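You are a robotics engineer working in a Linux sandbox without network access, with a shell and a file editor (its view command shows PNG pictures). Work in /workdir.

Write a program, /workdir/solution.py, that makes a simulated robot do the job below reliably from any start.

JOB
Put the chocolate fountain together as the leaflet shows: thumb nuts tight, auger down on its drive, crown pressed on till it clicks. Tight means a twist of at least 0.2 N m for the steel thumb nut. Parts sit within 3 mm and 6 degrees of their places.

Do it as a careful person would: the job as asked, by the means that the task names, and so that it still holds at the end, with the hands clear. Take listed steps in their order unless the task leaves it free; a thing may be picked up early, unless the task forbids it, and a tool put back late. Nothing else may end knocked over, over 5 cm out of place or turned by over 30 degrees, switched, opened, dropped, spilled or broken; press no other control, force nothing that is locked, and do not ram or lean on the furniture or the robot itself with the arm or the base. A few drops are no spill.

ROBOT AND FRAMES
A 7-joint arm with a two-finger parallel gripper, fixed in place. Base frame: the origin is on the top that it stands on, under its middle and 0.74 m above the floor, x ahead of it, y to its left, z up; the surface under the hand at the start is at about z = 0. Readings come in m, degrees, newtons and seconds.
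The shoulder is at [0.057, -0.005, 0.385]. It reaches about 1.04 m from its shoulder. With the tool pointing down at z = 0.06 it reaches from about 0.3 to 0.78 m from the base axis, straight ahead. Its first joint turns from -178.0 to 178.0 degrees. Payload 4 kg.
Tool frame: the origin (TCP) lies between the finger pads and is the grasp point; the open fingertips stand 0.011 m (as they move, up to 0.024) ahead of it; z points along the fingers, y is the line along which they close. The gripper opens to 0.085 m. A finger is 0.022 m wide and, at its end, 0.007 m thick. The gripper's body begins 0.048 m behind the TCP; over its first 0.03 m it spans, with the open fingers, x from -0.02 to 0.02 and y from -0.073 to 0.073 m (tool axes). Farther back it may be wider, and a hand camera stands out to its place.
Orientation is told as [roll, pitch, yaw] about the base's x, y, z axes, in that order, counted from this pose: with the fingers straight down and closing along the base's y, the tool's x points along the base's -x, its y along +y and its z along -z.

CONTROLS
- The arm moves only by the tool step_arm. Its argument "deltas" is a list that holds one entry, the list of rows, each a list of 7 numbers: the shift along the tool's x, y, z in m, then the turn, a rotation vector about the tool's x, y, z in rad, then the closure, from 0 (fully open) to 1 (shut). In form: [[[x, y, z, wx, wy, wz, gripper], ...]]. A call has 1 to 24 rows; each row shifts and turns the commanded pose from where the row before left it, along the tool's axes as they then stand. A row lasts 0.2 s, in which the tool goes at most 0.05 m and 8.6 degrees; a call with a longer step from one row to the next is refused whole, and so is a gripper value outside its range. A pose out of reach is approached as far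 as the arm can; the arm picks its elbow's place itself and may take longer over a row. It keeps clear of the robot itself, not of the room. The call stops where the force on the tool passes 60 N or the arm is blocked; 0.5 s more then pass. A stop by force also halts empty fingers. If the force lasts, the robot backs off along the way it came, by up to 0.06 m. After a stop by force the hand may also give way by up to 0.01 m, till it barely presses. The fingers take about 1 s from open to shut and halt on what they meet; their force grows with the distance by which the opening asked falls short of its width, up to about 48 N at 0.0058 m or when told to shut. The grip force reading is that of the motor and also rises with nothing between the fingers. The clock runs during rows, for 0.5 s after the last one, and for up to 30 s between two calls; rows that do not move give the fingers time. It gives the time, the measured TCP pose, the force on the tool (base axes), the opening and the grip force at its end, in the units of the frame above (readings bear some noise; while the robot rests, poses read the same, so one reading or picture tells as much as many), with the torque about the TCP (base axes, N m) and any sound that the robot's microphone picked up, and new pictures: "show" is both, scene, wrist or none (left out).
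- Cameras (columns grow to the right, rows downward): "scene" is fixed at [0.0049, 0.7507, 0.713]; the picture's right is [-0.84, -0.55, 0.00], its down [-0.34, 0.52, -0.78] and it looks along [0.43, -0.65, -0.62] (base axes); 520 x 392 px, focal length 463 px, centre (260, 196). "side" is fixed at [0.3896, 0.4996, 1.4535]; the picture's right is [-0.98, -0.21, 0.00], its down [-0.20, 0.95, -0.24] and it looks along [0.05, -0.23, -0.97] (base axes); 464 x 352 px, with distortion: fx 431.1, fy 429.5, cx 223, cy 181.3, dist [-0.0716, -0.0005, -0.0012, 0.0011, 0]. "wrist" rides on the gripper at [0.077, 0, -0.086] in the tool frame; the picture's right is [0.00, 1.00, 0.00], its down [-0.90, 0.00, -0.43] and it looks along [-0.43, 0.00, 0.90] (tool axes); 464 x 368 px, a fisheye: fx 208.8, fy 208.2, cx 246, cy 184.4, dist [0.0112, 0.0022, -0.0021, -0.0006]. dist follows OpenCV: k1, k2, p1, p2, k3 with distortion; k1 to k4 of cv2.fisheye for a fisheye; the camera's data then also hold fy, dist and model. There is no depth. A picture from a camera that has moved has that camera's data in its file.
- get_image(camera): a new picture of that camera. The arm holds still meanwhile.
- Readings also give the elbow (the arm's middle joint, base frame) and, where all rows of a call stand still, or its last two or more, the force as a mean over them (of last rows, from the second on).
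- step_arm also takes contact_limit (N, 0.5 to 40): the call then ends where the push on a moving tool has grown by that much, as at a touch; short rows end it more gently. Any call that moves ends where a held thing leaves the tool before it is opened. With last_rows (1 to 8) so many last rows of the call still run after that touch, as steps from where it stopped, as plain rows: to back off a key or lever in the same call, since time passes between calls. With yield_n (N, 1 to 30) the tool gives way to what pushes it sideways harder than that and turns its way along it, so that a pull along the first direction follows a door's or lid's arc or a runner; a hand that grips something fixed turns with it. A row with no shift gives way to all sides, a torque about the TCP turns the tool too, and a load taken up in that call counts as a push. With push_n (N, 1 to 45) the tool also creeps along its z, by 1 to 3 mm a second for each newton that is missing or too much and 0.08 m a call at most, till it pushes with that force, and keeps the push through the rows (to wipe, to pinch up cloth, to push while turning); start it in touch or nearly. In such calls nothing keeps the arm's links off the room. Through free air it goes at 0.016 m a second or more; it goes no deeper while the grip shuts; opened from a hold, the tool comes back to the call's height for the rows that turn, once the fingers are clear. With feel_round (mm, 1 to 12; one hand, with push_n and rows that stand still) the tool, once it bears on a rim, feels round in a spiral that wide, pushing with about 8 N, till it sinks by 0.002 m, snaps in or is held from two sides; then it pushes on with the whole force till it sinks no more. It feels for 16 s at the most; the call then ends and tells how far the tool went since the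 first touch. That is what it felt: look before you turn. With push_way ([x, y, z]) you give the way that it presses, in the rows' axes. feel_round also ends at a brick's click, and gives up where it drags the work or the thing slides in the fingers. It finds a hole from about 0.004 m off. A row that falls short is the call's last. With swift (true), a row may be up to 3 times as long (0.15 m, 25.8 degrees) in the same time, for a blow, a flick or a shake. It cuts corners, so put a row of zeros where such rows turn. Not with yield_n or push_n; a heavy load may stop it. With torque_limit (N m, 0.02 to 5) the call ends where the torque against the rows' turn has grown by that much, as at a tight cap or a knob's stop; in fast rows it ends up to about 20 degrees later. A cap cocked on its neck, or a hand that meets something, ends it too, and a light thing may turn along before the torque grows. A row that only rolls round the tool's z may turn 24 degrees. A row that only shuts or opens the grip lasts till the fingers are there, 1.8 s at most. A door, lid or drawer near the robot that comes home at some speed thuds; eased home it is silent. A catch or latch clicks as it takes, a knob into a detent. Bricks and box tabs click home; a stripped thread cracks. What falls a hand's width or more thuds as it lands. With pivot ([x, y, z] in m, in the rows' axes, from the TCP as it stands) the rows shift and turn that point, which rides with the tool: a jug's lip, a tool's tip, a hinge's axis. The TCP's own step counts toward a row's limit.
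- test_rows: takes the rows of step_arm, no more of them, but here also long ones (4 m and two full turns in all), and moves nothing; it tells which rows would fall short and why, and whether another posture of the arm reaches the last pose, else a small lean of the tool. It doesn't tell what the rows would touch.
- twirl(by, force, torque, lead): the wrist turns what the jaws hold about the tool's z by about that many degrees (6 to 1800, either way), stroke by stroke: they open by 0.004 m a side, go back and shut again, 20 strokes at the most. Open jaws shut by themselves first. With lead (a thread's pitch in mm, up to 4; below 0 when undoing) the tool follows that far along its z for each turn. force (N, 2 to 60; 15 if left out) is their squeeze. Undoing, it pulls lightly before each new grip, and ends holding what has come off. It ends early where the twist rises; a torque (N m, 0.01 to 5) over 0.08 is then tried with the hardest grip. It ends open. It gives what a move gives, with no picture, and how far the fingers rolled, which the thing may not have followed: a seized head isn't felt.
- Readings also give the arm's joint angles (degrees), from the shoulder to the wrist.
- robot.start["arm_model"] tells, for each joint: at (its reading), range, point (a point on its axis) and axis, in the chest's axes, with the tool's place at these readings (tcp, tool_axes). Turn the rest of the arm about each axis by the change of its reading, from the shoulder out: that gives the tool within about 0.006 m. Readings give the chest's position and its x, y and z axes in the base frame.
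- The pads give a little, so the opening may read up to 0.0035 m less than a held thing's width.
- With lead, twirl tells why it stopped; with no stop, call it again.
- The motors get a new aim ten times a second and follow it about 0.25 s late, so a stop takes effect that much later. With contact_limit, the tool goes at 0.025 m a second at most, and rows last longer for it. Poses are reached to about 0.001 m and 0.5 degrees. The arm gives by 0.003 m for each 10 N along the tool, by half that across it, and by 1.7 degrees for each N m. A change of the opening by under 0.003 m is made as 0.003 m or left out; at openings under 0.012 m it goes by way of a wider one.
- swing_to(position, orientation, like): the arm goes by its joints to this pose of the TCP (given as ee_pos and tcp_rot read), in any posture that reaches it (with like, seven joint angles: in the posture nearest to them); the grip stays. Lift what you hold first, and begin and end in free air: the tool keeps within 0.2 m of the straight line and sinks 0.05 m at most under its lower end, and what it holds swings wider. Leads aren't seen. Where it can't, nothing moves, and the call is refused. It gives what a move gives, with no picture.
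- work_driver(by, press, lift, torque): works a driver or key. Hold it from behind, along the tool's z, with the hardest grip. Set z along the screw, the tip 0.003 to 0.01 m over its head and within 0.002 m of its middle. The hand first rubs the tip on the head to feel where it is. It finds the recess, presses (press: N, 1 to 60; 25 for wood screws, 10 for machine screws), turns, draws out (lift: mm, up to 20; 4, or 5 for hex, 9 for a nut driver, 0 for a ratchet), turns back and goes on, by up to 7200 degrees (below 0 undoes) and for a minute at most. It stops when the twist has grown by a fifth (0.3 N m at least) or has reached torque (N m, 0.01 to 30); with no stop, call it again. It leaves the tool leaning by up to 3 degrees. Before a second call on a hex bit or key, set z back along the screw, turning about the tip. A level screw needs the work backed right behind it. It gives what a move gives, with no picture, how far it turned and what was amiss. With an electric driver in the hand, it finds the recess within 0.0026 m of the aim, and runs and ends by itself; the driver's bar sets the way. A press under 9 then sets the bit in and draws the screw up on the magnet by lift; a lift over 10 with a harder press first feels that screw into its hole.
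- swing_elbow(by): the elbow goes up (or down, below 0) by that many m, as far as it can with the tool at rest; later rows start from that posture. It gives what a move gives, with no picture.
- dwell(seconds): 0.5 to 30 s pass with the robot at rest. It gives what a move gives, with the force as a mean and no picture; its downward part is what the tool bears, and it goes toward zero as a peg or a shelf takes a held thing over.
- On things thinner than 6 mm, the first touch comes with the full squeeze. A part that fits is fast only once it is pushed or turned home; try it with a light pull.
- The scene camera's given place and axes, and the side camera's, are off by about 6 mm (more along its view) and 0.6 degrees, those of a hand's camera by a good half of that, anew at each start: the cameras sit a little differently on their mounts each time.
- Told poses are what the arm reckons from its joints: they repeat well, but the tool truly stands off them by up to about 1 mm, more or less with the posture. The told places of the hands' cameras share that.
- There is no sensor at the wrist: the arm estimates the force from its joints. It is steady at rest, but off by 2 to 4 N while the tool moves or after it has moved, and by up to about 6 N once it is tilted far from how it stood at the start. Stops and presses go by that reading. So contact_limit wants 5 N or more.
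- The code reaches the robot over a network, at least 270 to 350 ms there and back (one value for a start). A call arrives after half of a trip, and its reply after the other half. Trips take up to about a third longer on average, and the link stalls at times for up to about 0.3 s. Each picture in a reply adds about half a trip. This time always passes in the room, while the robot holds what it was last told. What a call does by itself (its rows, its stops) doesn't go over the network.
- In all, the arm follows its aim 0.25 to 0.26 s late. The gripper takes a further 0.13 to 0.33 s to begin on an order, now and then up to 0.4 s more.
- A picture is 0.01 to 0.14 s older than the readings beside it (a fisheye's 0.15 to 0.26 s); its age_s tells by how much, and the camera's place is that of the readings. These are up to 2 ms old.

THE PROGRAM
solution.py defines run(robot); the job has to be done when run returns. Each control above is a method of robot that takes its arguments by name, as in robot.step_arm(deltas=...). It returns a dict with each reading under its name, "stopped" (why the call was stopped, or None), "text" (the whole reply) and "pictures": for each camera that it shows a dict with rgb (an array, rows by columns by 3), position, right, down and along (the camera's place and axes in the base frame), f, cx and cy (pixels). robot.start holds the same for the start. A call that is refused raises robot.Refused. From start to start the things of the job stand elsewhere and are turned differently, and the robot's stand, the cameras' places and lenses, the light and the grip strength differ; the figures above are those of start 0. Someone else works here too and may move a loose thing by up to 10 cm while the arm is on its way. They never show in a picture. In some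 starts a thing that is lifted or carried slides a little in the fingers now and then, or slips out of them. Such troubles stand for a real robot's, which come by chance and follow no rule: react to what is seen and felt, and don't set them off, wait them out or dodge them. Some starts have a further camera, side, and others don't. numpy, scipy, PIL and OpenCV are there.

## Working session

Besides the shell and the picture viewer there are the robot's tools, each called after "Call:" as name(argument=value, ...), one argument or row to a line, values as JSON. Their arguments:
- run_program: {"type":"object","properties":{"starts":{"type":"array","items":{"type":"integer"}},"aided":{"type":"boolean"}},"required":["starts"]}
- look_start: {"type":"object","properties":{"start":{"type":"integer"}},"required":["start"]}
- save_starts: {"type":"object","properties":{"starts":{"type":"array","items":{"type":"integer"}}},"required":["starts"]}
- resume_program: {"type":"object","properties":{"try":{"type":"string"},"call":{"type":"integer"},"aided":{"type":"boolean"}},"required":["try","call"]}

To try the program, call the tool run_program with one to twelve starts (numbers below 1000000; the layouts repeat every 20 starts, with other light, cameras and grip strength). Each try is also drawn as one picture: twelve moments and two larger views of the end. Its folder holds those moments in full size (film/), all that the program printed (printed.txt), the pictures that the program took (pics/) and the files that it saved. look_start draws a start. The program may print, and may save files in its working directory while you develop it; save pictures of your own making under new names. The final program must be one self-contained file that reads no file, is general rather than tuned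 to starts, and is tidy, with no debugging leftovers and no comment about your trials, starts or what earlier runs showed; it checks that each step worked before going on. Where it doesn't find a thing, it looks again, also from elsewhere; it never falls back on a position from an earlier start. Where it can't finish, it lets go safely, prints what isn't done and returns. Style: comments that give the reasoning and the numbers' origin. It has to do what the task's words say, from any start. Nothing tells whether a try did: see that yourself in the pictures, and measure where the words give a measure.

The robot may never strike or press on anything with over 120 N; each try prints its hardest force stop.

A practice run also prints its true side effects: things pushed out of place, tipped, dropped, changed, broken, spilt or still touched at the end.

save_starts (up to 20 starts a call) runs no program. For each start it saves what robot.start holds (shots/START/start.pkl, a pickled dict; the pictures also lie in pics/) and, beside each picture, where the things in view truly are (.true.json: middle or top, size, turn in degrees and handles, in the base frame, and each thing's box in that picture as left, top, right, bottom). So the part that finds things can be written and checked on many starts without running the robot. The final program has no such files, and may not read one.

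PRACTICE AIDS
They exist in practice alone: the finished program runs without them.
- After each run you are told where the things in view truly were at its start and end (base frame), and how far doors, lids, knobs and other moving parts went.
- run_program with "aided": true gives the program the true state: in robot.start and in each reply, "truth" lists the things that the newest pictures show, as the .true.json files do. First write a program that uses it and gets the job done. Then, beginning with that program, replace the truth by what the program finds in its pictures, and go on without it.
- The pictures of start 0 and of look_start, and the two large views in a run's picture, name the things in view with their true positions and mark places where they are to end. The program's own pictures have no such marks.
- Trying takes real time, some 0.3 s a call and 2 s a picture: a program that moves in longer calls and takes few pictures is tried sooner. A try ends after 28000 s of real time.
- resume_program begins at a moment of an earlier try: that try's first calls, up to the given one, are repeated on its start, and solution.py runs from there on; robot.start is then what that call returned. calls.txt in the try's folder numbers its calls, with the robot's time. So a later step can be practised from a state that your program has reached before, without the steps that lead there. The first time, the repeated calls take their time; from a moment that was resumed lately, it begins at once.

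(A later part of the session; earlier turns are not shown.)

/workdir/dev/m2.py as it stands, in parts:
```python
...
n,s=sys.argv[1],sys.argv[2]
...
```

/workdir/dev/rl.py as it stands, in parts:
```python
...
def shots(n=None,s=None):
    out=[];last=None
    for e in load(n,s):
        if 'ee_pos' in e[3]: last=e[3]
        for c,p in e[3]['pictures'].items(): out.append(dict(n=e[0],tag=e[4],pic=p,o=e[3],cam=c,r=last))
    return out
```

```bash
cd /workdir && cat src/c_arm.py && cat dev/hook.py && cat dev/j1.py && cat dev/rl.py
```

```text
# ---------------------------------------------------------------------------- moving

def travel_cost(q_from, q_to):
    change = np.abs(q_to - q_from)
    return 0.3 * change.max() + 0.08 * change.sum()


class Arm:
    """The robot's controls, with the commanded pose kept track of."""

    def __init__(self, robot, room):
        self.robot, self.room = robot, room
        self.read(robot.start)
        self.aim = (self.p, self.axes)
        self.opening = WIDEST       # as asked of the jaws
        self.load = None            # balls of the held part, in the tool frame

    def read(self, reply):
        self.reply = reply
        self.p = np.array(reply['ee_pos'])
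        self.axes = (Rotation.from_euler('xyz', reply['tcp_rot'], degrees=True).as_matrix()
                     @ FINGERS_DOWN)
        self.q = np.array(reply['joint angles'])
        self.gap = reply['finger_gap']
        self.force, self.torque = np.array(reply['ft_force']), np.array(reply['ft_torque'])
        return reply['stopped']

    def judge(self, stopped, expected=False):
        """Turn a stop that was not asked for into an exception."""
        if stopped and 'left the tool' in stopped:
            self.load = None
            raise Lost('the part slipped out of the fingers')
        if stopped and not expected:
            raise Trouble(stopped)

    def rows(self, poses, step, turn):
        """Rows through the poses, and the aim after each row.

        The robot takes rows to four decimals, so each row makes up for the rounding before it.
        A pose may carry a new opening as its third entry.
        """
        p, axes = self.aim
        rows, aims = [], []
        for goal, goal_axes, *opening in poses:
            self.opening = opening[0] if opening else self.opening
            closure = round(float(np.clip(1 - self.opening / WIDEST, 0, 1)), 4)
            p0, axes0, spin = p, axes, turn_of(axes.T @ goal_axes)
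            count = int(max(np.linalg.norm(goal - p) / step,
                            np.degrees(np.linalg.norm(spin)) / turn)) + 1
            for share in np.arange(1, count + 1) / count:
                shift = np.round(axes.T @ (p0 + share * (goal - p0) - p), 4)
                twist = np.round(turn_of(axes.T @ axes0 @ rot_of(share * spin)), 4)
                if opening and np.abs(shift).max() <= 1e-4 and np.abs(twist).max() <= 2e-4:
                    shift, twist = np.zeros(3), np.zeros(3)     # a still row waits for the jaws
                p, axes = p + axes @ shift, axes @ rot_of(twist)
                rows.append([*map(float, shift), *map(float, twist), closure])
                aims.append((p, axes))
        return rows, aims

    def move(self, *poses, step=0.035, turn=8.4, **options):
        """Go through the poses in straight lines; true if a limit that was asked for ended it."""
        rows, aims = self.rows(poses, step, turn)
        for first in range(0, len(rows), 24):
            start = self.aim[0]
            stopped = self.read(self.robot.step_arm(deltas=[rows[first:first + 24]], **options))
            self.aim = aims[first:first + 24][-1]
            if stopped and "row's line" in stopped and 'contact_limit' in options:
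                way = (self.aim[0] - start) / np.linalg.norm(self.aim[0] - start)
                self.aim = (start + way * (way @ (self.p - start)), self.aim[1])
            elif stopped or 'push_n' in options:
                self.aim = (self.p, self.axes)
            if stopped:
                self.judge(stopped, expected='asked' in stopped or 'push_n' in options)
                return True
        return False

    def shift(self, by, **options):
        return self.move((self.aim[0] + by, self.aim[1]), **options)

    def jaws(self, opening):
        self.move((*self.aim, opening))

    def rest(self, seconds=0.5):
        self.judge(self.read(self.robot.dwell(seconds=seconds)))

    def balls(self):
        hand = hand_balls(min(self.gap, WIDEST))
        return hand if self.load is None else np.vstack([hand, self.load])

    def swing(self, q, pose=None):
        """Go by the joints to q, halving the way where swing_to finds it too crooked."""
        p, axes = pose or forward(q)[:2]
        orientation = Rotation.from_matrix(axes @ FINGERS_DOWN).as_euler('xyz', degrees=True)
        way = np.array([forward(s)[0] for s in np.linspace(self.q, q, 9)])
        crooked = (np.linalg.norm(way - np.linspace(way[0], way[-1], 9), axis=1).max() > 0.14
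                   or way[:, 2].min() < min(way[0, 2], way[-1, 2]) - 0.035)
        if not crooked:
            try:
                stopped = self.read(self.robot.swing_to(
                    position=p.tolist(), orientation=orientation.tolist(), like=q.tolist()))
            except self.robot.Refused:
                if np.abs(q - self.q).max() < 20:   # plain rows pick the elbow's place freely
                    self.move((p, axes))
                    return
            else:
                self.aim = (self.p, self.axes) if stopped else (p, axes)
                self.judge(stopped)
                return
        self.swing((self.q + q) / 2)
        self.swing(q, pose)

    def way_is_free(self, q_from, q_to, margin):
        balls = self.balls()
        count = int(np.abs(q_to - q_from).sum() / 8) + 3
        for q in np.linspace(q_from, q_to, count):
            body = np.vstack([placed(balls, *forward(q)[:2]), link_balls(q)])
            if self.room.clearance(body) < margin:
                return False
        return True

    def travel(self, pose, q):
        """Go to a pose in the posture q: up as far as the way needs, across, and down."""
        lifts = (0, 0.03, 0.06, 0.1, 0.15, 0.21, 0.28)
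        starts = {h: follow(self.q, self.aim[0] + h * UP, self.aim[1]) for h in lifts}
        ends = {h: follow(q, pose[0] + h * UP, pose[1]) for h in lifts}
        # The margin covers what is not known exactly: places of things, and the swing's path.
        for margin in (0.025, 0.012):
            for a, b in sorted(itertools.product(lifts, lifts), key=lambda h: max(h) + sum(h)):
                if starts[a] is None or ends[b] is None:
                    continue
                if self.way_is_free(starts[a], ends[b], margin):
                    if a:
                        self.shift(a * UP)
                    self.swing(ends[b], (pose[0] + b * UP, pose[1]))
                    if b:
                        self.move(pose)
                    return
        raise Trouble('found no free way for the arm')

    def choose(self, options, q_from=None):
        """The cheapest of options (cost, poses, anything) that the arm can follow.

        Returns (cost, joint angles per pose, poses, anything), or None.
        """
        q_from = self.q if q_from is None else q_from
        best = None
        for own, poses, rest in sorted(options, key=lambda option: option[0]):
            if best and own > best[0]:
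                break
            for cost, qs in self.room.postures(poses):
                cost += own + travel_cost(q_from, qs[0])
                if not best or cost < best[0]:
                    best = (cost, qs, poses, rest)
        return best

    def go_to_best(self, options):
        """Travel to the first pose of the cheapest option; returns its poses and extras."""
        best = self.choose(options)
        if not best:
            raise Trouble('out of the arm\'s reach')
        self.travel(best[2][0], best[1][0])
        return best[2], best[3]


# ---- dev hook
import pickle, time
class Rec:
    def __init__(s,robot):
        s._r=robot; s.start=robot.start; s.Refused=robot.Refused; s.log=[]; s.n=0; s.tag=''; s.truth={}
        s._note('start',{},robot.start)
    def _note(s,name,kw,o):
        if o.get('truth') is not None: s.last_truth=o['truth']
        d={k:v for k,v in o.items() if k not in('pictures',)}
        d['pictures']={c:dict({k:v for k,v in p.items() if k!='rgb'},png=cv2.imencode('.png',p['rgb'])[1]) for c,p in (o.get('pictures') or {}).items()}
        with open('log.pkl','ab') as f: pickle.dump((s.n,name,kw,d,s.tag),f)
    def __getattr__(s,name):
        def call(**kw):
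            o=getattr(s._r,name)(**kw); s.n+=1; s._note(name,kw,o); return o
        return call
def brief(o):
    t=[l for l in o['text'].split('\n') if not l.startswith(('chest','elbow','joint','clock','ee_pos','tcp_rot','ft_','finger','gripper','mean'))]
    return f"t{o['clock']} p{o['ee_pos']} r{o['tcp_rot']} F{o['ft_force']} M{o['ft_torque']} gap{o['finger_gap']} gf{o['gripper_force']} {' | '.join(t)[:260]}"
Part = namedtuple('Part', 'width hold depth leans outline')
def tier(radius, leans):
    return Part(0.044, 0.040, 0.011, leans, [(0.019, 0.023, 0.02, 0.042), (0.02, 0.5*radius+0.012, 0.0, 0.026), (0.02, radius, 0, 0.014)])
PARTS = {
    'seal': Part(0.026, 0.0065, 0.0205, (0, 8, -8), [(0.006, 0.013, 0, 0.008)]),
    'column': Part(0.038, 0.152, 0.008, (15, 22, 8, 30), [(0, 0.02, 0, 0.17), (0, 0.066, 0, 0.004)]),
    'nut': Part(0.026, 0.011, 0.018, (20, 24), [(0.004, 0.0135, 0, 0.015)]),
    'auger': Part(0.011, 0.19, 0.016, (0, 10, -10, 18, -18), [(0, 0.0145, 0, 0.165), (0, 0.006, 0.16, 0.2)]),
    'large': tier(0.070, (-62, -66, -58)),
    'middle': tier(0.056, (-54, -58, -50, -62)),
    'small': tier(0.043, (-35, -42, -28, -50, 25, 32)),
    'sleeve': Part(0.046, 0.018, 0.011, (-56, -60, -52, -45, -64), [(0.02, 0.023, 0, 0.023)]),
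    'crown': Part(0.057, 0.022, 0.010, (0, 8, -8), [(0, 0.0285, 0, 0.028)]),
}
NAMES={'shaft seal':'seal','fountain column':'column','fountain auger':'auger','large fountain tier':'large','middle fountain tier':'middle','small fountain tier':'small','spacer sleeve':'sleeve','fountain crown':'crown','steel thumb nut':'nut','chocolate fountain base':'bowl','fountain leaflet':'leaflet','fountain tray':'tray','fountain parts board':'board'}
def kind(name): return name.split()[0]
def grip_pose(part, foot, side, lean):
    axes = hand_axes(side, lean)
    return foot + part.hold * UP - part.depth * axes[:, 2], axes
def raised(pose, by): return pose[0] + by * UP, pose[1]
def view_pose(target,dist,side,lean):
    axes=hand_axes(side,lean); along=axes@rot_y(8)@np.array([-0.43,0,0.903])
    return target-dist*along-axes@CAMERA_IN_HAND,axes
class Job:
    def __init__(s, robot):
        s.robot=robot; s.room=Room(); s.arm=Arm(robot,s.room); s.foot={}; s.yaw={}; s.tilt={}; s.held=None
        s.upd()
    def upd(s):
        tr=s.robot.last_truth
        for t in tr:
            k=NAMES.get(t['name'])
            if not k: continue
            f=at(t['centre'],t['foot_top_z'][0])
            if k in('nut','sleeve'):
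                old=[n for n in s.foot if kind(n)==k]
                if s.held and kind(s.held)==k and np.linalg.norm(f-s.arm.p)<0.04: k=s.held
                else:
                    near=[n for n in old if np.linalg.norm(s.foot[n]-f)<0.015]
                    k=near[0] if near else (f'{k} {len(old)+1}' if len(old)<2 else min(old,key=lambda n:np.linalg.norm(s.foot[n]-f)))
            s.foot[k]=f; s.yaw[k]=t['yaw']; s.tilt[k]=t['tilt']
        s.furnish()
    def furnish(s):
        for n,f in s.foot.items():
            if kind(n) in PARTS:
                if n==s.held: s.room.rings.pop(n,None); continue
                rings=PARTS[kind(n)].outline
                if n=='column': rings=[(0,0.0195,0,0.17),(0,0.023,0,0.048)]
                s.room.rings[n]=[(f[0],f[1],a,b,f[2]+c,f[2]+d) for a,b,c,d in rings]
            elif n=='bowl': s.room.rings[n]=[(f[0],f[1],0.088,0.105,0,0.094),(f[0],f[1],0,0.1,0,0.06)]
            elif n=='leaflet':
                a,b=heading(s.yaw[n]),heading(s.yaw[n]+90)
                faces=[[*a,a@f+0.22],[*-a,-a@f+0.22],[0,0,1,0.275]]
                for sg in(1,-1):
                    nn=sg*b*0.265+UP*0.0965; nn/=np.linalg.norm(nn); faces.append([*nn,nn@at(f,0.265)+0.02])
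                s.room.blocks[n]=np.array(faces)
        if 'large' in s.foot and 'board' in s.foot and 'wall' not in s.room.blocks and 'tray' in s.foot:
            n=heading(bearing(s.foot['board']-s.foot['tray'])-90); s.room.blocks['wall']=np.array([[*n,-0.13]])
    def shot(s,tag,scene=False):
        s.robot.tag=tag
        if scene: s.robot.get_image(camera='scene'); s.upd()
        s.robot.get_image(camera='wrist'); s.upd()
    def say(s,tag,*names):
        print(tag,brief(s.arm.reply),*[(n,s.foot[n].tolist(),s.yaw[n],s.tilt[n]) for n in names])
    def survey(s):
        arm=s.arm
        arm.shift(max(0.45-arm.p[2],0.01)*UP)
        arm.go_to_best([(0,[(0.43*heading(45)+0.5*UP,hand_axes(225,-5))],None)]); s.shot('survey',True)
        arm.go_to_best([(abs(d),[view_pose(at(s.foot['bowl'],0.05),0.5,bearing(-s.foot['bowl'])+d,-5)],None) for d in (0,30,-30)]); s.shot('survey')
    def options(s,part,foot,lean,sides,lift,need,skip,opening):
        hand=hand_balls(opening); out=[]
        for side in sides:
            pose=grip_pose(part,foot,side,lean)
            gap=min(s.room.clearance(placed(hand,*raised(pose,h)),skip) for h in (0,lift/3,2*lift/3,lift))
            if gap>need: out.append((3000*max(0,0.012-gap),[raised(pose,lift),pose],(side,lean,gap)))
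        return out
    def fetch(s,name,places,sides=range(0,360,15),lift=0.05):
        """places(lean) -> options"""
        arm=s.arm; part=PARTS[kind(name)]; opening=min(part.width+0.026,WIDEST)
        for _ in range(4):
            best=None
            for rank,lean in enumerate(part.leans):
                pick=arm.choose(s.options(part,s.foot[name],lean,sides,lift,0.004,(name,'table'),opening))
                place=pick and arm.choose(places(lean),pick[1][0])
                if place and (not best or pick[0]+place[0]+8*rank<best[0]): best=(pick[0]+place[0]+8*rank,pick,place)
            if not best: raise Trouble('no grip for '+name)
            _,qs,poses,(side,lean,gap)=best[1]
            print('plan',name,round(best[0]),side,lean,round(gap,4),'place',best[2][3])
            f0=s.foot[name]
            arm.jaws(opening); arm.travel(poses[0],qs[0]); s.shot('pre:'+name)
            if apart(f0,s.foot[name])>0.005: print('MOVED',name,f0,s.foot[name],s.yaw[name]); continue
            arm.move(poses[1],step=0.02); s.shot('at:'+name)
            if apart(f0,s.foot[name])>0.005: print('MOVED late',name,f0,s.foot[name]); arm.move(poses[0]); continue
            break
        arm.jaws(max(part.width-0.012,0)); s.held=name; s.furnish(); print('GRIP',name,arm.gap,arm.reply['gripper_force'])
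        s.lean=lean; s.side=side; s.part=part; s.foot_in_hand=poses[1][1].T@(s.foot[name]-poses[1][0])
        balls=[]
        for a,b,c,d in part.outline:
            r=min((b-a)/2+0.002,0.012)
            for ang in range(0,360,30): balls.append(beads((b-r)*heading(ang)+(c+min(r,(d-c)/2))*UP,(b-r)*heading(ang)+(d-min(r,(d-c)/2))*UP,r))
        balls=np.vstack(balls); balls[:,:3]=balls[:,:3]@poses[1][1]+s.foot_in_hand; arm.load=balls
        arm.move(poses[0],step=0.02); s.shot('held:'+name)
    def let_go(s,extra=0.02):
        n=s.held; s.arm.jaws(min(s.part.width+extra,WIDEST)); s.shot('open:'+n); s.arm.load=None; s.held=None; s.furnish()
    def probe(s,name,pose,rise,deep,limit=7):
        """pose: final pose; rise: entry height above it"""
        arm=s.arm; rng=np.random.default_rng(int(abs(arm.q).sum()*10))
        for off in (0.003,0.002,0.0012,0):
            a=rng.uniform(0,360); d=off*heading(a)
            arm.move((pose[0]+d+(rise+0.006)*UP,pose[1]),step=0.01); f=s.robot
            s.shot('near:'+name); e=(s.foot[name]-s.target)[:2]
            r=arm.move((pose[0]+d+(rise-deep)*UP,pose[1]),step=0.002,contact_limit=limit)
            sunk=pose[0][2]+rise-arm.p[2]; s.shot('in:'+name)
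            print(f'PROBE {name} off {off*1000:.1f} dir {wrap(a-bearing(pose[1][:,1])):.0f} true {np.hypot(*e)*1000:.1f} stop {r} sunk {sunk*1000:.1f} of {deep*1000:.0f} z {s.foot[name][2]} tilt {s.tilt[name]} F {arm.force.tolist()}')
            if sunk>0.6*deep: break
            arm.move((pose[0]+d+(rise+0.006)*UP,pose[1]),step=0.01)
        arm.move((at(pose[0],arm.aim[0][2]),pose[1]))
    def put(s,name,target,entry,places,limit=6):
        arm=s.arm; s.target=target
        poses,extra=arm.go_to_best(places(s.lean)); s.shot('over:'+name)
        print('INHAND',name,np.round(1000*(s.foot[name]-arm.p-arm.axes@s.foot_in_hand),1).tolist(),s.tilt[name])
        if name in ('crown',) or kind(name) in('large','middle','small','sleeve'): arm.move(raised(poses[-1],0.252-target[2]+0.02))
        s.probe(name,poses[-1],entry-target[2],0.006 if name in('seal','crown') else 0.012)
        r=arm.move(raised(poses[-1],-0.006),step=0.004,contact_limit=limit); s.shot('down:'+name); print('DOWN',name,r,round(1000*(arm.p[2]-poses[-1][0][2]),1),s.foot[name][2],s.tilt[name])
        return poses
    def simple(s,name,target,entry,sides=range(0,360,15),pick_sides=range(0,360,15),skip=(),lift=0.05):
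        part=PARTS[kind(name)]
        places=lambda lean: s.options(part,target,lean,sides,(entry if entry<0.2 or name=='auger' else 0.275)-target[2]+0.03,0.003,(name,*skip),min(part.width+0.012,WIDEST))
        s.fetch(name,places,pick_sides,lift)
        return s.put(name,target,entry,places)
    def seal(s):
        poses=s.simple('seal',at(s.foot['bowl'],0.06),0.083,skip=('bowl',))
        s.let_go(); s.arm.shift(0.06*UP); s.shot('done:seal'); s.say('done','seal','bowl')
    def column(s):
        y=s.yaw['column']; b=s.yaw['bowl']
        poses=s.simple('column',at(s.foot['bowl'],0.072),0.093,sides=(b+90,b-90),pick_sides=(y+90,y-90))
        s.let_go(); s.arm.shift(0.06*UP); s.shot('done:column'); s.say('done','column','bowl')
    def stud(s,sign): return at(s.foot['bowl']+sign*0.052*heading(s.yaw['bowl']),0.075)
    def nut(s,name,sign):
        arm=s.arm; part=PARTS['nut']; az=s.yaw['bowl']+(0 if sign>0 else 180); stud=s.stud(sign)
        def places(lean):
            out=[]
            for span in (90,68,45):
                for mid in (0,12,-12,23,-23):
                    if abs(mid)+span/2>45.5: continue
                    poses=[grip_pose(part,stud,az+mid+d*span/2,lean) for d in (1,0,-1)]
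                    out.append((2*(90-span),[raised(poses[0],0.05)]+poses,(az+mid,span)))
            return out
        s.fetch(name,places)
        poses,(mid,span)=arm.go_to_best(places(s.lean)); s.shot('over:'+name); s.say('over',name)
        print('INHAND',name,np.round(1000*(s.foot[name]-arm.p-arm.axes@s.foot_in_hand),1).tolist(),s.tilt[name])
        s.target=stud; s.probe(name,poses[1],0.018,0.0105)
        arm.load=None; s.held=None
        s.screw(name,sign,mid,span,0.0825)
    def screw(s,name,sign,mid,span,z):
        arm=s.arm; part=PARTS['nut']; n=int(span/8.3)+1
        for k in range(3):
            stud=s.stud(sign); dz=0.00125*span/360
            arc=[grip_pose(part,at(stud,z-dz*i/n),mid+span/2-span*i/n,s.lean) for i in range(n+1)]
            r=arm.move(*arc[1:],turn=8.5,torque_limit=0.35)
            z=max(z-dz,0.075)
            arm.jaws(0.036); s.shot('stroke:'+name); print('STROKE',r,s.foot[name].tolist(),s.yaw[name],s.tilt[name])
            if k==2: break
            arm.move(*[(*p,0.036) for p in arc[::-1][1:]],(*arc[0],0.018),turn=8.5)
        arm.shift(0.05*UP); s.shot('done:'+name)
import pickle,glob,cv2,numpy as np,os
def rundir(n=None,s=None):
    if n is None: return sorted(glob.glob('/workdir/runs/*'))[-1]
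    return sorted(glob.glob('/workdir/runs/%03d_start%s'%(int(n),'*' if s is None else s)))[0]
def load(n=None,s=None,pics=True):
    out=[]
    with open(rundir(n,s)+'/log.pkl','rb') as f:
        while True:
            try: e=pickle.load(f)
            except EOFError: break
            if pics:
                for p in e[3]['pictures'].values(): p['rgb']=cv2.imdecode(p.pop('png'),1)
            out.append(e)
    return out
def shots(n=None,s=None):
    out=[];last=None
    for e in load(n,s):
        if 'ee_pos' in e[3]: last=e[3]
        for c,p in e[3]['pictures'].items(): out.append(dict(n=e[0],tag=e[4],pic=p,o=e[3],cam=c,r=last))
    return out
```

```bash
cd /workdir && cat dev/r.py && cat dev/lib0.py dev/vis.py dev/m1.py dev/m2.py && ls runs && python3 -c "
import sys; sys.path.insert(0,'dev')
from rl import *
S=shots(17,0)
print([(s['n'],s['tag'],s['cam']) for s in S])
print(S[3]['o']['truth'][:3]); print({k:v for k,v in S[3]['pic'].items() if k!='rgb'})
"
```

```text
def run(robot):
    robot=Rec(robot); j=Job(robot); arm=j.arm; room=j.room
    j.survey()
    def look(tag,target,dist,sides,leans):
        hb=hand_balls(0.085); opts=[]
        for s in sides:
            for l in leans:
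                pose=view_pose(target,dist,s,l)
                if room.clearance(placed(hb,*pose))>0.025: opts.append((abs(l-leans[0])+0.5*abs(wrap(s-sides[0])),[pose],None))
        try: arm.go_to_best(opts); j.shot(tag)
        except Trouble as e: print(tag,e)
    al=lambda s:[s+d for d in (0,15,-15,30,-30)]
    look('tray',at(j.foot['tray'],0.02),0.4,al(bearing(-j.foot['tray'])),(0,10,20))
    look('bowl',at(j.foot['bowl'],0.075),0.2,al(bearing(-j.foot['bowl'])),(-10,0,10))
    look('board',at(j.foot['board'],0.02),0.4,al(bearing(-j.foot['board'])),(-10,0,10))
    N=(j.foot['nut 1']+j.foot['seal']+j.foot['sleeve 2'])/3
    for s,l,d in ((0,0,0.2),(70,15,0.2),(140,-15,0.2),(210,10,0.2)):
        look('cal',at(N,0.03),d,al(bearing(-N)+s),(l,l+10,l-10,l-20))
    def press(n,rows=8,**kw):
        c=round(float(1-arm.opening/WIDEST),4)
        r=arm.read(robot.step_arm(deltas=[[[0,0,0,0,0,0,c]]*rows],push_n=n,push_way=(arm.axes.T@-UP).tolist(),**kw)); arm.aim=(arm.p,arm.axes)
        return r,[l for l in arm.reply['text'].split('\n') if 'heard' in l]
    B=lambda z: at(j.foot['bowl'],z)
    def finish(n,back=0):
        j.let_go(); 
        if back: arm.shift(-back*arm.axes[:,2])
        arm.shift(0.04*UP); j.shot('done:'+n); print('DONE',n,j.foot[n].tolist(),j.yaw[n],j.tilt[n],j.foot['bowl'].tolist(),j.yaw['bowl'])
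    def seal():
        j.simple('seal',B(0.06),0.08,skip=('bowl',))
        for f in (10,16,22,28):
            r=press(f); j.shot('press:seal'); print('PRESS seal',f,r,arm.p[2],arm.force.tolist(),j.foot['seal'][2],j.tilt['seal'])
            if j.foot['seal'][2]<0.0605: break
        finish('seal')
    def column():
        y=j.yaw['column']; b=j.yaw['bowl']
        j.simple('column',B(0.072),0.093,sides=(b+90,b-90),pick_sides=(y+90,y-90)); finish('column')
        look('top',B(0.1),0.27,al(b+90),(-10,0,10,-20))
    def auger():
        poses=j.simple('auger',B(0.068),0.242,lift=0.04,skip=('column',))
        if j.foot['auger'][2]>0.07:
            p,a=arm.aim; c=B(0); p=p-0.002*UP
            sg=1 if (arm.q[6]>0) else -1
            arm.move(*[(c+rot_z(sg*k)@(p-c),rot_z(sg*k)@a) for k in range(0,96,4)]); j.shot('spin:auger'); print('SPIN',arm.p[2],arm.force.tolist(),j.foot['auger'][2],j.yaw['auger'])
            arm.shift(-0.015*UP,step=0.002,contact_limit=6); j.shot('spin:auger'); print('SPIN',arm.p[2],arm.force.tolist(),j.foot['auger'][2],j.yaw['auger'])
        finish('auger')
    def ring(n,z):
        j.simple(n,at(j.foot['column'],z),0.242-(0.021 if kind(n)!='sleeve' else 0),lift=0.07); finish(n,0.03)
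    def crown():
        j.simple('crown',at(j.foot['column'],0.232),0.242,skip=('column','auger')); finish('crown')
        arm.jaws(0.048); a=hand_axes(j.side,0) if 0 else hand_axes(bearing(arm.axes[:,0]),0)
        arm.move((at(j.foot['crown'],0.261+0.006+fingertip(0.048)),a)); arm.shift(-0.01*UP,step=0.002,contact_limit=6); z=arm.p[2]
        for f in (8,12,16,20,25,30,36,42):
            r=press(f); j.shot('press:crown'); print('PRESS crown',f,r,round(arm.p[2]-z,4),arm.force.tolist(),arm.gap,j.foot['crown'][2],j.tilt['crown'])
            if r[1]: break
        arm.shift(0.05*UP); j.shot('done:crown')
    steps=[('seal',seal),('column',column),('nut 1',lambda:j.nut('nut 1',1)),('nut 2',lambda:j.nut('nut 2',-1)),('auger',auger),('large',lambda:ring('large',0.1)),('sleeve 1',lambda:ring('sleeve 1',0.142)),('middle',lambda:ring('middle',0.143)),('sleeve 2',lambda:ring('sleeve 2',0.185)),('small',lambda:ring('small',0.186)),('crown',crown)]
    for n,f in steps:
        for k in range(3):
            try: f(); break
            except Trouble as e:
                print('TROUBLE',n,type(e).__name__,e,'call',robot.n,robot.tag,arm.p.tolist(),arm.gap)
                if not isinstance(e,Lost): arm.jaws(0.085)
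                arm.aim=(arm.p,arm.axes); arm.rest(2); j.shot('lost:'+n,True); j.held=None; arm.load=None; j.furnish()
                print('   LIES',j.foot[n].tolist(),j.yaw[n],j.tilt[n]); arm.shift(0.05*UP)
                if j.tilt[n]>8 or not isinstance(e,Lost): break
    print('x'*2500)
import numpy as np, cv2, pickle, json
from scipy.spatial.transform import Rotation as Rot
VERB=False
R0=np.diag([-1.,1.,-1.])
def rot_of(rpy): return Rot.from_euler('xyz',rpy,degrees=True).as_matrix()@R0
def rpy_of(R): return Rot.from_matrix(R@R0).as_euler('xyz',degrees=True)
def down(yaw): return rot_of([0,0,yaw])
CAM_T=np.array([0.077,0,-0.086])
def ray(pic,uv):
    uv=np.atleast_2d(np.asarray(uv,float))
    K=np.array([[pic['f'],0,pic['cx']],[0,pic.get('fy',pic['f']),pic['cy']],[0,0,1]])
    if pic.get('model')=='fisheye':
        x=(uv[:,0]-K[0,2])/K[0,0]; y=(uv[:,1]-K[1,2])/K[1,1]
        td=np.hypot(x,y); t=td.copy(); k=pic['dist']
        for _ in range(8): t=td/(1+k[0]*t**2+k[1]*t**4+k[2]*t**6+k[3]*t**8)
        s=np.sin(t)/np.maximum(td,1e-9)
        d=np.c_[x*s,y*s,np.cos(t)]
    else:
        n=cv2.undistortPoints(uv[:,None],K,np.array(pic.get('dist',np.zeros(5)),float))[:,0]
        d=np.c_[n,np.ones(len(n))]; d/=np.linalg.norm(d,axis=1)[:,None]
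    return d@np.array([pic['right'],pic['down'],pic['along']])
def hit(pic,uv,z):
    d=ray(pic,uv); p=np.array(pic['position']); return p+d*((z-p[2])/d[:,2])[:,None]
def proj(pic,P):
    P=np.asarray(P,float); c=(P-np.array(pic['position']))@np.array([pic['right'],pic['down'],pic['along']]).T
    x,y,z=c[...,0],c[...,1],c[...,2]
    if pic.get('model')=='fisheye':
        r=np.hypot(x,y); t=np.arctan2(r,z); k=pic['dist']
        s=t*(1+k[0]*t**2+k[1]*t**4+k[2]*t**6+k[3]*t**8)/np.maximum(r,1e-12)
        a,b=x*s,y*s
    else:
        a,b=x/z,y/z
        if 'dist' in pic:
            k1,k2,p1,p2,k3=pic['dist']; r2=a*a+b*b; g=1+k1*r2+k2*r2**2+k3*r2**3
            a,b=a*g+2*p1*a*b+p2*(r2+2*a*a),b*g+p1*(r2+2*b*b)+2*p2*a*b
    return np.stack([pic['f']*a+pic['cx'],pic.get('fy',pic['f'])*b+pic['cy']],-1)
class Arm:
    def __init__(s,robot):
        s.r=robot; s.take(robot.start); s.g=0.; s.shots=[]
    def take(s,o):
        s.o=o; s.p=np.array(o['ee_pos']); s.R=rot_of(o['tcp_rot']); return o
    def rows(s,p,R,step=0.04,turn=8.0,g=None):
        g=s.g if g is None else g
        rv=Rot.from_matrix(s.R.T@R).as_rotvec(); d=np.asarray(p)-s.p
        n=int(max(1,np.ceil(np.linalg.norm(d)/step),np.ceil(np.degrees(np.linalg.norm(rv))/turn)))
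        out=[]
        for i in range(n):
            Ri=s.R@Rot.from_rotvec(rv*i/n).as_matrix()
            out.append([*(Ri.T@d/n),*(rv/n),g])
        return [[float(x) for x in r] for r in out]
    def go(s,p,R=None,step=0.04,turn=8.0,g=None,**kw):
        R=s.R if R is None else R
        rows=s.rows(p,R,step,turn,g)
        if g is not None: s.g=g
        for i in range(0,len(rows),24):
            o=s.take(s.r.step_arm(deltas=[rows[i:i+24]],**kw))
            if o['stopped']: print('STOP',o['stopped']); break
        VERB and print('go',np.round(p,4),'err',np.round((s.p-p)*1000,1),'rot',o['tcp_rot'],'F',o['ft_force'],'q',o['joint angles'])
        return o
    def shot(s,name,cam='wrist'):
        o=s.r.get_image(camera=cam); pic=o['pictures'][cam]
        s.shots.append(dict(name=name,pic=pic,p=s.p,R=s.R,truth=o.get('truth')))
        pickle.dump(s.shots,open('shots.pkl','wb'))
        return pic
SH=np.array([0.06,0,0.3848]); L1,L2,L3=0.4208,0.3143,0.3095
def Rz(a): c,s=np.cos(a),np.sin(a); return np.array([[c,-s,0],[s,c,0],[0,0,1]])
def Ry(a): c,s=np.cos(a),np.sin(a); return np.array([[c,0,s],[0,1,0],[-s,0,c]])
def fk(q):
    q=np.radians(q)
    A=Rz(q[0])@Ry(q[1]); E=SH+A@[0,-0.0118,L1]
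    B=A@Rz(-q[2]); E=E+B@[0,0.0128,0]; B=B@Ry(q[3]); W=E+B@[0,0,L2]
    C=B@Rz(-q[4])@Ry(q[5])@Rz(-q[6])@np.diag([-1,-1,1])
    return W+C@[0,0,L3],C,E,W
def ik(p,R,psi=0.,flip=False):
    W=np.asarray(p)-L3*R[:,2]; v=W-SH; d=np.linalg.norm(v)
    c=(d*d-L1*L1-L2*L2)/(2*L1*L2)
    if abs(c)>1: return None
    q4=np.arccos(c); u=v/d; up=np.array([0,0,1.])-u*u[2]; up/=np.linalg.norm(up)
    n=up*np.cos(np.radians(psi))+np.cross(u,up)*np.sin(np.radians(psi))
    a=(d*d+L1*L1-L2*L2)/(2*d); e=(a*u+np.sqrt(L1*L1-a*a)*n)/L1
    q1=np.arctan2(e[1],e[0]); q2=np.arccos(e[2])
    if e[:2]@v[:2]<0: q1=np.arctan2(-e[1],-e[0]); q2=-q2
    A=Rz(q1)@Ry(q2); f=A.T@(v-e*L1); q3=-np.arctan2(f[1],f[0])
    M=(A@Rz(-q3)@Ry(q4)).T@R@np.diag([-1,-1,1])
    q6=np.arccos(np.clip(M[2,2],-1,1)); s=-1 if flip else 1
    q5=-np.arctan2(s*M[1,2],s*M[0,2]); q7=-np.arctan2(s*M[2,1],-s*M[2,0])
    return np.degrees([q1,q2,q3,q4,q5,s*q6,q7])
def swing(a,p,R,q):
    t=a.o['clock']
    o=a.take(a.r.swing_to(position=[float(x) for x in p],orientation=[float(x) for x in rpy_of(R)],like=[float(x) for x in q]))
    print('swing',np.round(p,4),'err',np.round((a.p-p)*1000,1),'rot',np.round(np.degrees(Rot.from_matrix(a.R@R.T).as_rotvec()),2),'F',o['ft_force'],'q',o['joint angles'],'want',np.round(q,1),'dt',round(o['clock']-t,1),o['stopped'])
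    return o
import time
def lean(az,b):
    """tool pose whose camera side (+x) faces azimuth az; b>0 leans the hand toward the camera side"""
    return down(az+180)@Ry(np.radians(-b))
def tip(o): return 0.024-0.0573+np.sqrt(0.0573**2-(o/2-0.006)**2)
def clo(o): return float(np.clip(1-o/0.085,0,1))
def best_q(a,p,R):
    c=[]
    for psi in (0,15,-15):
      for fl in (False,True):
        q=ik(p,R,psi,fl)
        if q is None: continue
        m=np.min(np.array([175,126,175,145,175,117,175])-np.abs(q))
        c.append((min(m,30)*3-abs(psi)-np.abs(q-a.o['joint angles']).max()*0.2,tuple(q)))
    return np.array(max(c)[1])
def sw(a,p,R): return swing(a,np.array(p,float),R,best_q(a,p,R))
def brief(o): return ' | '.join(l for l in o['text'].split('\n') if not l.startswith(('chest','elbow')))
def grip(a,o,n=1):
    a.g=clo(o); r=a.take(a.r.step_arm(deltas=[[[0,0,0,0,0,0,a.g]]*n])); print('grip',o,brief(r)); return r
def fine(a,p,R,n=2):
    a.go(p,R)
    for i in range(n):
        if np.linalg.norm(a.p-p)<0.00025: break
        a.go(p,R)
def T(a,name,cam='scene'):
    o=a.r.get_image(camera=cam); 
    a.shots.append(dict(name=name,pic=o['pictures'][cam],p=a.p,R=a.R,truth=o.get('truth'))); pickle.dump(a.shots,open('shots.pkl','wb'))
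    for t in o['truth']:
        if name in t['name']: print('TRUTH',t)
Z=np.array([0,0,1.])
def brief(o):
    t=[l for l in o['text'].split('\n') if not l.startswith(('chest','elbow','joint','clock','ee_pos','tcp_rot','ft_','finger','gripper','mean'))]
    return f"t{o['clock']} p{o['ee_pos']} r{o['tcp_rot']} F{o['ft_force']} M{o['ft_torque']} gap{o['finger_gap']} gf{o['gripper_force']} {' | '.join(t)[:200]}"
def grip(a,o,n=1):
    a.g=clo(o); r=a.take(a.r.step_arm(deltas=[[[0,0,0,0,0,0,a.g]]*n])); print('grip',o,brief(r)); return r
def swing(a,p,R,q):
    return a.take(a.r.swing_to(position=[float(x) for x in p],orientation=[float(x) for x in rpy_of(R)],like=[float(x) for x in q]))
def path_rows(p,R,poses,g):
    out=[]
    for p2,R2 in poses:
        out.append([float(x) for x in (*(R.T@(p2-p)),*Rot.from_matrix(R.T@R2).as_rotvec(),g)]); p,R=p2,R2
    return out
def where(a,name,cam='scene'):
    o=a.r.get_image(camera=cam)
    return [t for t in o['truth'] if name in t['name']]
import sys; sys.path.insert(0,'/workdir/dev')
from lib0 import *
from mont import mont
def elev(pic,c,ax,xr,zr,res=0.0002,grid=0.01):
    """picture resampled on the vertical plane through c along ax"""
    ax=np.array([np.cos(np.radians(ax)),np.sin(np.radians(ax)),0])
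    xs=np.arange(xr[0],xr[1],res); zs=np.arange(zr[1],zr[0],-res)
    P=np.array([c[0],c[1],0])+xs[None,:,None]*ax+zs[:,None,None]*np.array([0,0,1])
    uv=proj(pic,P).astype(np.float32)
    im=cv2.remap(pic['rgb'],uv[...,0],uv[...,1],cv2.INTER_CUBIC)
    return gridon(im,xr,zr,res,grid)
def plan(pic,c,z,ax,xr,yr,res=0.0002,grid=0.01):
    a=np.radians(ax); ex=np.array([np.cos(a),np.sin(a),0]); ey=np.array([-np.sin(a),np.cos(a),0])
    xs=np.arange(xr[0],xr[1],res); ys=np.arange(yr[1],yr[0],-res)
    P=np.array([c[0],c[1],z])+xs[None,:,None]*ex+ys[:,None,None]*ey
    uv=proj(pic,P).astype(np.float32)
    im=cv2.remap(pic['rgb'],uv[...,0],uv[...,1],cv2.INTER_CUBIC)
    return gridon(im,xr,yr,res,grid)
def gridon(im,xr,zr,res,grid):
    if not grid: return im
    im=im.copy()
    for x in np.arange(np.ceil(xr[0]/grid)*grid,xr[1],grid):
        u=int(round((x-xr[0])/res)); im[::6,min(u,im.shape[1]-1)]=(255,255,0); cv2.putText(im,f'{x*1000:.0f}',(u+2,12),0,0.4,(255,255,0))
    for z in np.arange(np.ceil(zr[0]/grid)*grid,zr[1],grid):
        v=int(round((zr[1]-z)/res)); im[min(v,im.shape[0]-1),::6]=(255,255,0); cv2.putText(im,f'{z*1000:.0f}',(2,v-2),0,0.4,(255,255,0))
    return im
import sys; sys.path.insert(0,'/workdir/dev')
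from rl import *; from mont import mont
n,s=sys.argv[1],sys.argv[2]
tags=sys.argv[3].split(',') if len(sys.argv)>3 else None
S=[x for x in shots(n,s) if x['cam']=='wrist' and (not tags or x['tag'] in tags)]
ims=[]
for x in S:
    im=x['pic']['rgb'].copy(); cv2.putText(im,f"{x['n']} {x['tag']}",(4,16),0,0.6,(255,255,0),2); ims.append(im)
mont(ims,int(sys.argv[4]) if len(sys.argv)>4 else 4,'/workdir/v/a.png')
print(len(S))
import sys; sys.path.insert(0,'/workdir/dev')
from rl import *; from mont import mont
# m2.py run start 'substr,substr' [cols] [crop x0,y0,x1,y1] [scale] [max]
n,s=sys.argv[1],sys.argv[2]
tags=sys.argv[3].split(',')
S=[x for x in shots(n,s) if x['cam']=='wrist' and any(t in x['tag'] for t in tags)]
c=[int(v) for v in sys.argv[5].split(',')] if len(sys.argv)>5 else [126,90,366,310]
sc=float(sys.argv[6]) if len(sys.argv)>6 else 1.6
S=S[:int(sys.argv[7])] if len(sys.argv)>7 else S
ims=[]
for x in S:
    im=cv2.resize(x['pic']['rgb'][c[1]:c[3],c[0]:c[2]],None,fx=sc,fy=sc,interpolation=cv2.INTER_CUBIC); cv2.putText(im,f"{x['n']} {x['tag']}",(4,16),0,0.6,(255,255,0),2); ims.append(im)
mont(ims,int(sys.argv[4]) if len(sys.argv)>4 else 4,'/workdir/v/a.png')
print(len(S))
002_start1
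003_start0
004_start0
005_start0
006_start0
007_start0
008_start0
009_start20
009_start22
009_start29
009_start32
010_start20
010_start22
010_start29
010_start32
011_start20
012_start20
013_start20
014_start20
015_start20
015_start22
016_start22
017_start0
017_start10
017_start11
017_start12
017_start2
017_start3
017_start4
017_start5
017_start6
017_start7
017_start8
017_start9
[(0, '', 'scene'), (0, '', 'wrist'), (0, '', 'side'), (3, 'survey', 'scene'), (4, 'survey', 'wrist'), (6, 'survey', 'wrist'), (8, 'tray', 'wrist'), (10, 'bowl', 'wrist'), (12, 'board', 'wrist'), (14, 'cal', 'wrist'), (16, 'cal', 'wrist'), (18, 'cal', 'wrist'), (21, 'cal', 'wrist'), (24, 'pre:seal', 'wrist'), (26, 'at:seal', 'wrist'), (29, 'held:seal', 'wrist'), (33, 'over:seal', 'wrist'), (35, 'near:seal', 'wrist'), (37, 'in:seal', 'wrist'), (40, 'down:seal', 'wrist'), (42, 'press:seal', 'wrist'), (44, 'press:seal', 'wrist'), (46, 'open:seal', 'wrist'), (48, 'done:seal', 'wrist'), (52, 'pre:column', 'wrist'), (54, 'at:column', 'wrist'), (57, 'held:column', 'wrist'), (60, 'over:column', 'wrist'), (62, 'near:column', 'wrist'), (64, 'in:column', 'wrist'), (67, 'near:column', 'wrist'), (69, 'in:column', 'wrist'), (72, 'near:column', 'wrist'), (74, 'in:column', 'wrist'), (77, 'down:column', 'wrist'), (79, 'open:column', 'wrist'), (81, 'done:column', 'wrist'), (85, 'top', 'wrist'), (89, 'pre:nut 1', 'wrist'), (91, 'at:nut 1', 'wrist'), (94, 'held:nut 1', 'wrist'), (99, 'over:nut 1', 'wrist'), (101, 'near:nut 1', 'wrist'), (103, 'in:nut 1', 'wrist'), (106, 'near:nut 1', 'wrist'), (108, 'in:nut 1', 'wrist'), (112, 'stroke:nut 1', 'wrist'), (116, 'stroke:nut 1', 'wrist'), (120, 'stroke:nut 1', 'wrist'), (122, 'done:nut 1', 'wrist'), (126, 'pre:nut 2', 'wrist'), (128, 'at:nut 2', 'wrist'), (131, 'held:nut 2',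 'wrist'), (137, 'over:nut 2', 'wrist'), (139, 'near:nut 2', 'wrist'), (141, 'in:nut 2', 'wrist'), (144, 'near:nut 2', 'wrist'), (146, 'in:nut 2', 'wrist'), (149, 'near:nut 2', 'wrist'), (151, 'in:nut 2', 'wrist'), (155, 'stroke:nut 2', 'wrist'), (159, 'stroke:nut 2', 'wrist'), (163, 'stroke:nut 2', 'wrist'), (165, 'done:nut 2', 'wrist'), (170, 'pre:auger', 'wrist'), (172, 'at:auger', 'wrist'), (175, 'held:auger', 'wrist'), (179, 'over:auger', 'wrist'), (181, 'near:auger', 'wrist'), (183, 'in:auger', 'wrist'), (187, 'down:auger', 'wrist'), (189, 'spin:auger', 'wrist'), (191, 'spin:auger', 'wrist'), (193, 'open:auger', 'wrist'), (195, 'done:auger', 'wrist'), (199, 'pre:large', 'wrist'), (201, 'at:large', 'wrist'), (204, 'held:large', 'wrist'), (207, 'over:large', 'wrist'), (210, 'near:large', 'wrist'), (212, 'in:large', 'wrist'), (215, 'near:large', 'wrist'), (217, 'in:large', 'wrist'), (220, 'down:large', 'wrist'), (222, 'open:large', 'wrist'), (225, 'done:large', 'wrist'), (228, 'pre:sleeve 1', 'wrist'), (230, 'at:sleeve 1', 'wrist'), (233, 'held:sleeve 1', 'wrist'), (236, 'over:sleeve 1', 'wrist'), (239, 'near:sleeve 1', 'wrist'), (241, 'in:sleeve 1', 'wrist'), (244, 'near:sleeve 1', 'wrist'), (246, 'in:sleeve 1', 'wrist'), (249, 'down:sleeve 1', 'wrist'), (251, 'open:sleeve 1', 'wrist'), (254, 'done:sleeve 1', 'wrist'), (258, 'pre:middle', 'wrist'), (260, 'at:middle', 'wrist'), (263, 'held:middle', 'wrist'), (266, 'over:middle', 'wrist'), (269, 'near:middle', 'wrist'), (271, 'in:middle', 'wrist'), (274, 'near:middle', 'wrist'), (276, 'in:middle', 'wrist'), (279, 'down:middle', 'wrist'), (281, 'open:middle', 'wrist'), (284, 'done:middle', 'wrist'), (291, 'pre:sleeve 2', 'wrist'), (293, 'at:sleeve 2', 'wrist'), (296, 'held:sleeve 2', 'wrist'), (300, 'over:sleeve 2', 'wrist'),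 (303, 'near:sleeve 2', 'wrist'), (305, 'in:sleeve 2', 'wrist'), (308, 'down:sleeve 2', 'wrist'), (310, 'open:sleeve 2', 'wrist'), (313, 'done:sleeve 2', 'wrist'), (317, 'pre:small', 'wrist'), (319, 'at:small', 'wrist'), (322, 'held:small', 'wrist'), (325, 'over:small', 'wrist'), (328, 'near:small', 'wrist'), (330, 'in:small', 'wrist'), (333, 'down:small', 'wrist'), (335, 'open:small', 'wrist'), (338, 'done:small', 'wrist'), (343, 'pre:crown', 'wrist'), (345, 'at:crown', 'wrist'), (348, 'held:crown', 'wrist'), (351, 'over:crown', 'wrist'), (354, 'near:crown', 'wrist'), (356, 'in:crown', 'wrist'), (359, 'down:crown', 'wrist'), (361, 'open:crown', 'wrist'), (363, 'done:crown', 'wrist'), (368, 'press:crown', 'wrist'), (370, 'press:crown', 'wrist'), (372, 'press:crown', 'wrist'), (374, 'press:crown', 'wrist'), (376, 'press:crown', 'wrist'), (379, 'lost:crown', 'scene'), (380, 'lost:crown', 'wrist'), (384, 'pre:crown', 'wrist'), (386, 'at:crown', 'wrist'), (389, 'held:crown', 'wrist'), (392, 'over:crown', 'wrist'), (395, 'near:crown', 'wrist'), (397, 'in:crown', 'wrist'), (400, 'near:crown', 'wrist'), (402, 'in:crown', 'wrist'), (405, 'down:crown', 'wrist'), (407, 'open:crown', 'wrist'), (409, 'done:crown', 'wrist'), (414, 'press:crown', 'wrist'), (416, 'press:crown', 'wrist'), (418, 'press:crown', 'wrist'), (420, 'press:crown', 'wrist'), (422, 'press:crown', 'wrist'), (425, 'lost:crown', 'scene'), (426, 'lost:crown', 'wrist'), (430, 'pre:crown', 'wrist'), (432, 'at:crown', 'wrist'), (435, 'held:crown', 'wrist'), (438, 'over:crown', 'wrist'), (441, 'near:crown', 'wrist'), (443, 'in:crown', 'wrist'), (446, 'down:crown', 'wrist'), (448, 'open:crown', 'wrist'), (450, 'done:crown', 'wrist'), (455, 'press:crown', 'wrist'), (457, 'press:crown', 'wrist'), (459, 'press:crown', 'wrist'),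 (461, 'press:crown', 'wrist'), (463, 'press:crown', 'wrist'), (466, 'lost:crown', 'scene'), (467, 'lost:crown', 'wrist')]
[{'name': 'chocolate fountain base', 'centre': [0.485, -0.026, 0.047], 'size': [0.208, 0.203, 0.093], 'yaw': 127.0, 'tilt': 0, 'foot_top_z': [0.0, 0.093]}, {'name': 'shaft seal', 'centre': [0.368, 0.204, 0.024], 'size': [0.026, 0.026, 0.008], 'yaw': 108.0, 'tilt': 0, 'foot_top_z': [0.02, 0.028]}, {'name': 'fountain column', 'centre': [0.168, 0.185, 0.105], 'size': [0.132, 0.046, 0.17], 'yaw': 108.0, 'tilt': 0, 'foot_top_z': [0.02, 0.19]}]
{'position': array([0.0049, 0.7507, 0.713 ]), 'right': array([-0.8351, -0.55  ,  0.    ]), 'down': array([-0.3422,  0.5196, -0.7829]), 'along': array([ 0.4306, -0.6538, -0.6222]), 'f': 463.0, 'cx': 260.0, 'cy': 196.0, 'age_s': 0.02}
```

```bash
cd /workdir && for s in 0 2 3 4 5 6 7 8 9 10 11 12; do ls -la runs/017_start$s/log.pkl 2>&1 | awk '{print $5,$9}'; done; python3 dev/m1.py 17 0 survey,tray,bowl,board,cal,top 4; cat dev/mont.py
```

```text
44238379 runs/017_start0/log.pkl
1733422 runs/017_start2/log.pkl
1714515 runs/017_start3/log.pkl
1785575 runs/017_start4/log.pkl
1727725 runs/017_start5/log.pkl
1621758 runs/017_start6/log.pkl
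52908682 runs/017_start7/log.pkl
1772809 runs/017_start8/log.pkl
44500987 runs/017_start9/log.pkl
40040037 runs/017_start10/log.pkl
1679937 runs/017_start11/log.pkl
1702475 runs/017_start12/log.pkl
10
import sys,pickle,numpy as np,cv2
def mont(ims,cols,out,scale=1):
    ims=[cv2.resize(i,None,fx=scale,fy=scale,interpolation=cv2.INTER_CUBIC) if scale!=1 else i for i in ims]
    h=max(i.shape[0] for i in ims); w=max(i.shape[1] for i in ims); rows=(len(ims)+cols-1)//cols
    M=np.zeros((rows*h,cols*w,3),np.uint8)
    for k,i in enumerate(ims): M[(k//cols)*h:(k//cols)*h+i.shape[0],(k%cols)*w:(k%cols)*w+i.shape[1]]=i
    cv2.imwrite(out,M[...,::-1])
```

View /workdir/v/a.png

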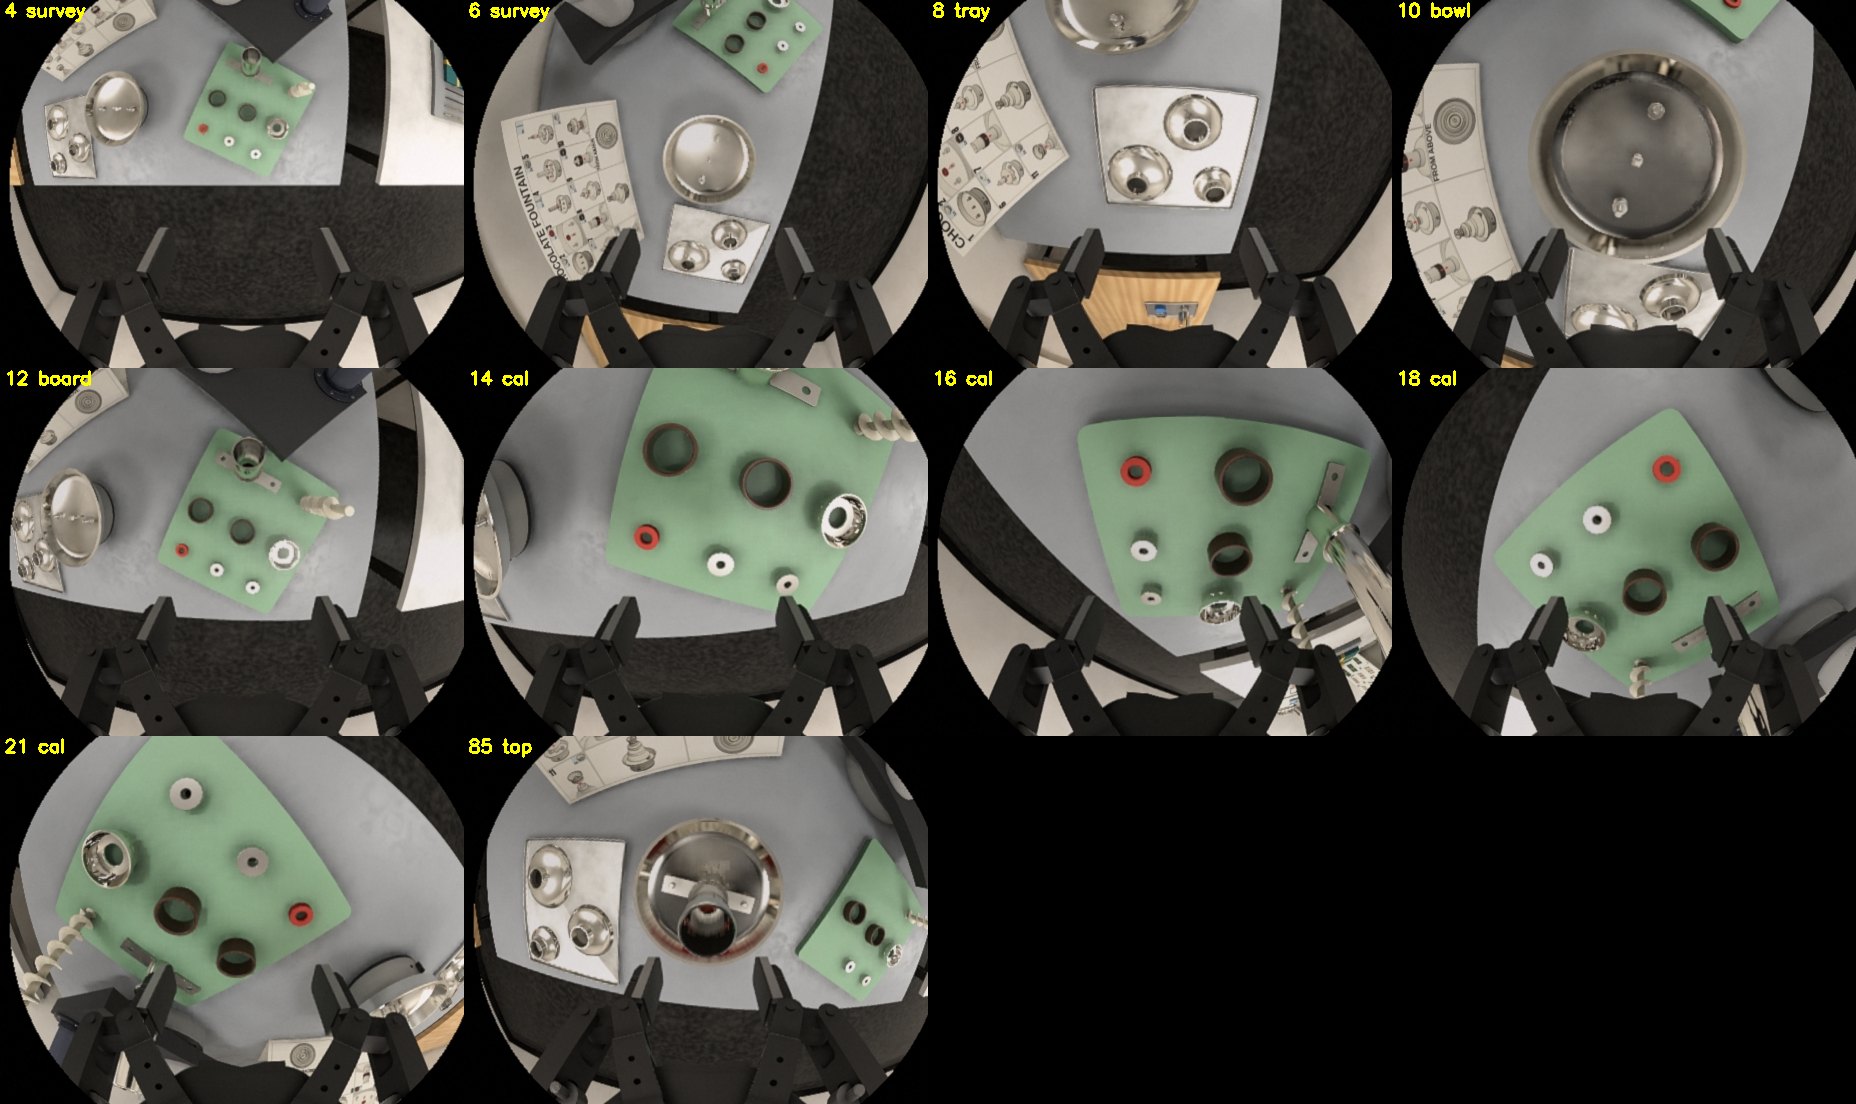

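```bash
cd /workdir && python3 dev/m2.py 17 9 'pre:,over:' 6 76,30,416,330 0.95 24
```

```text
24
```

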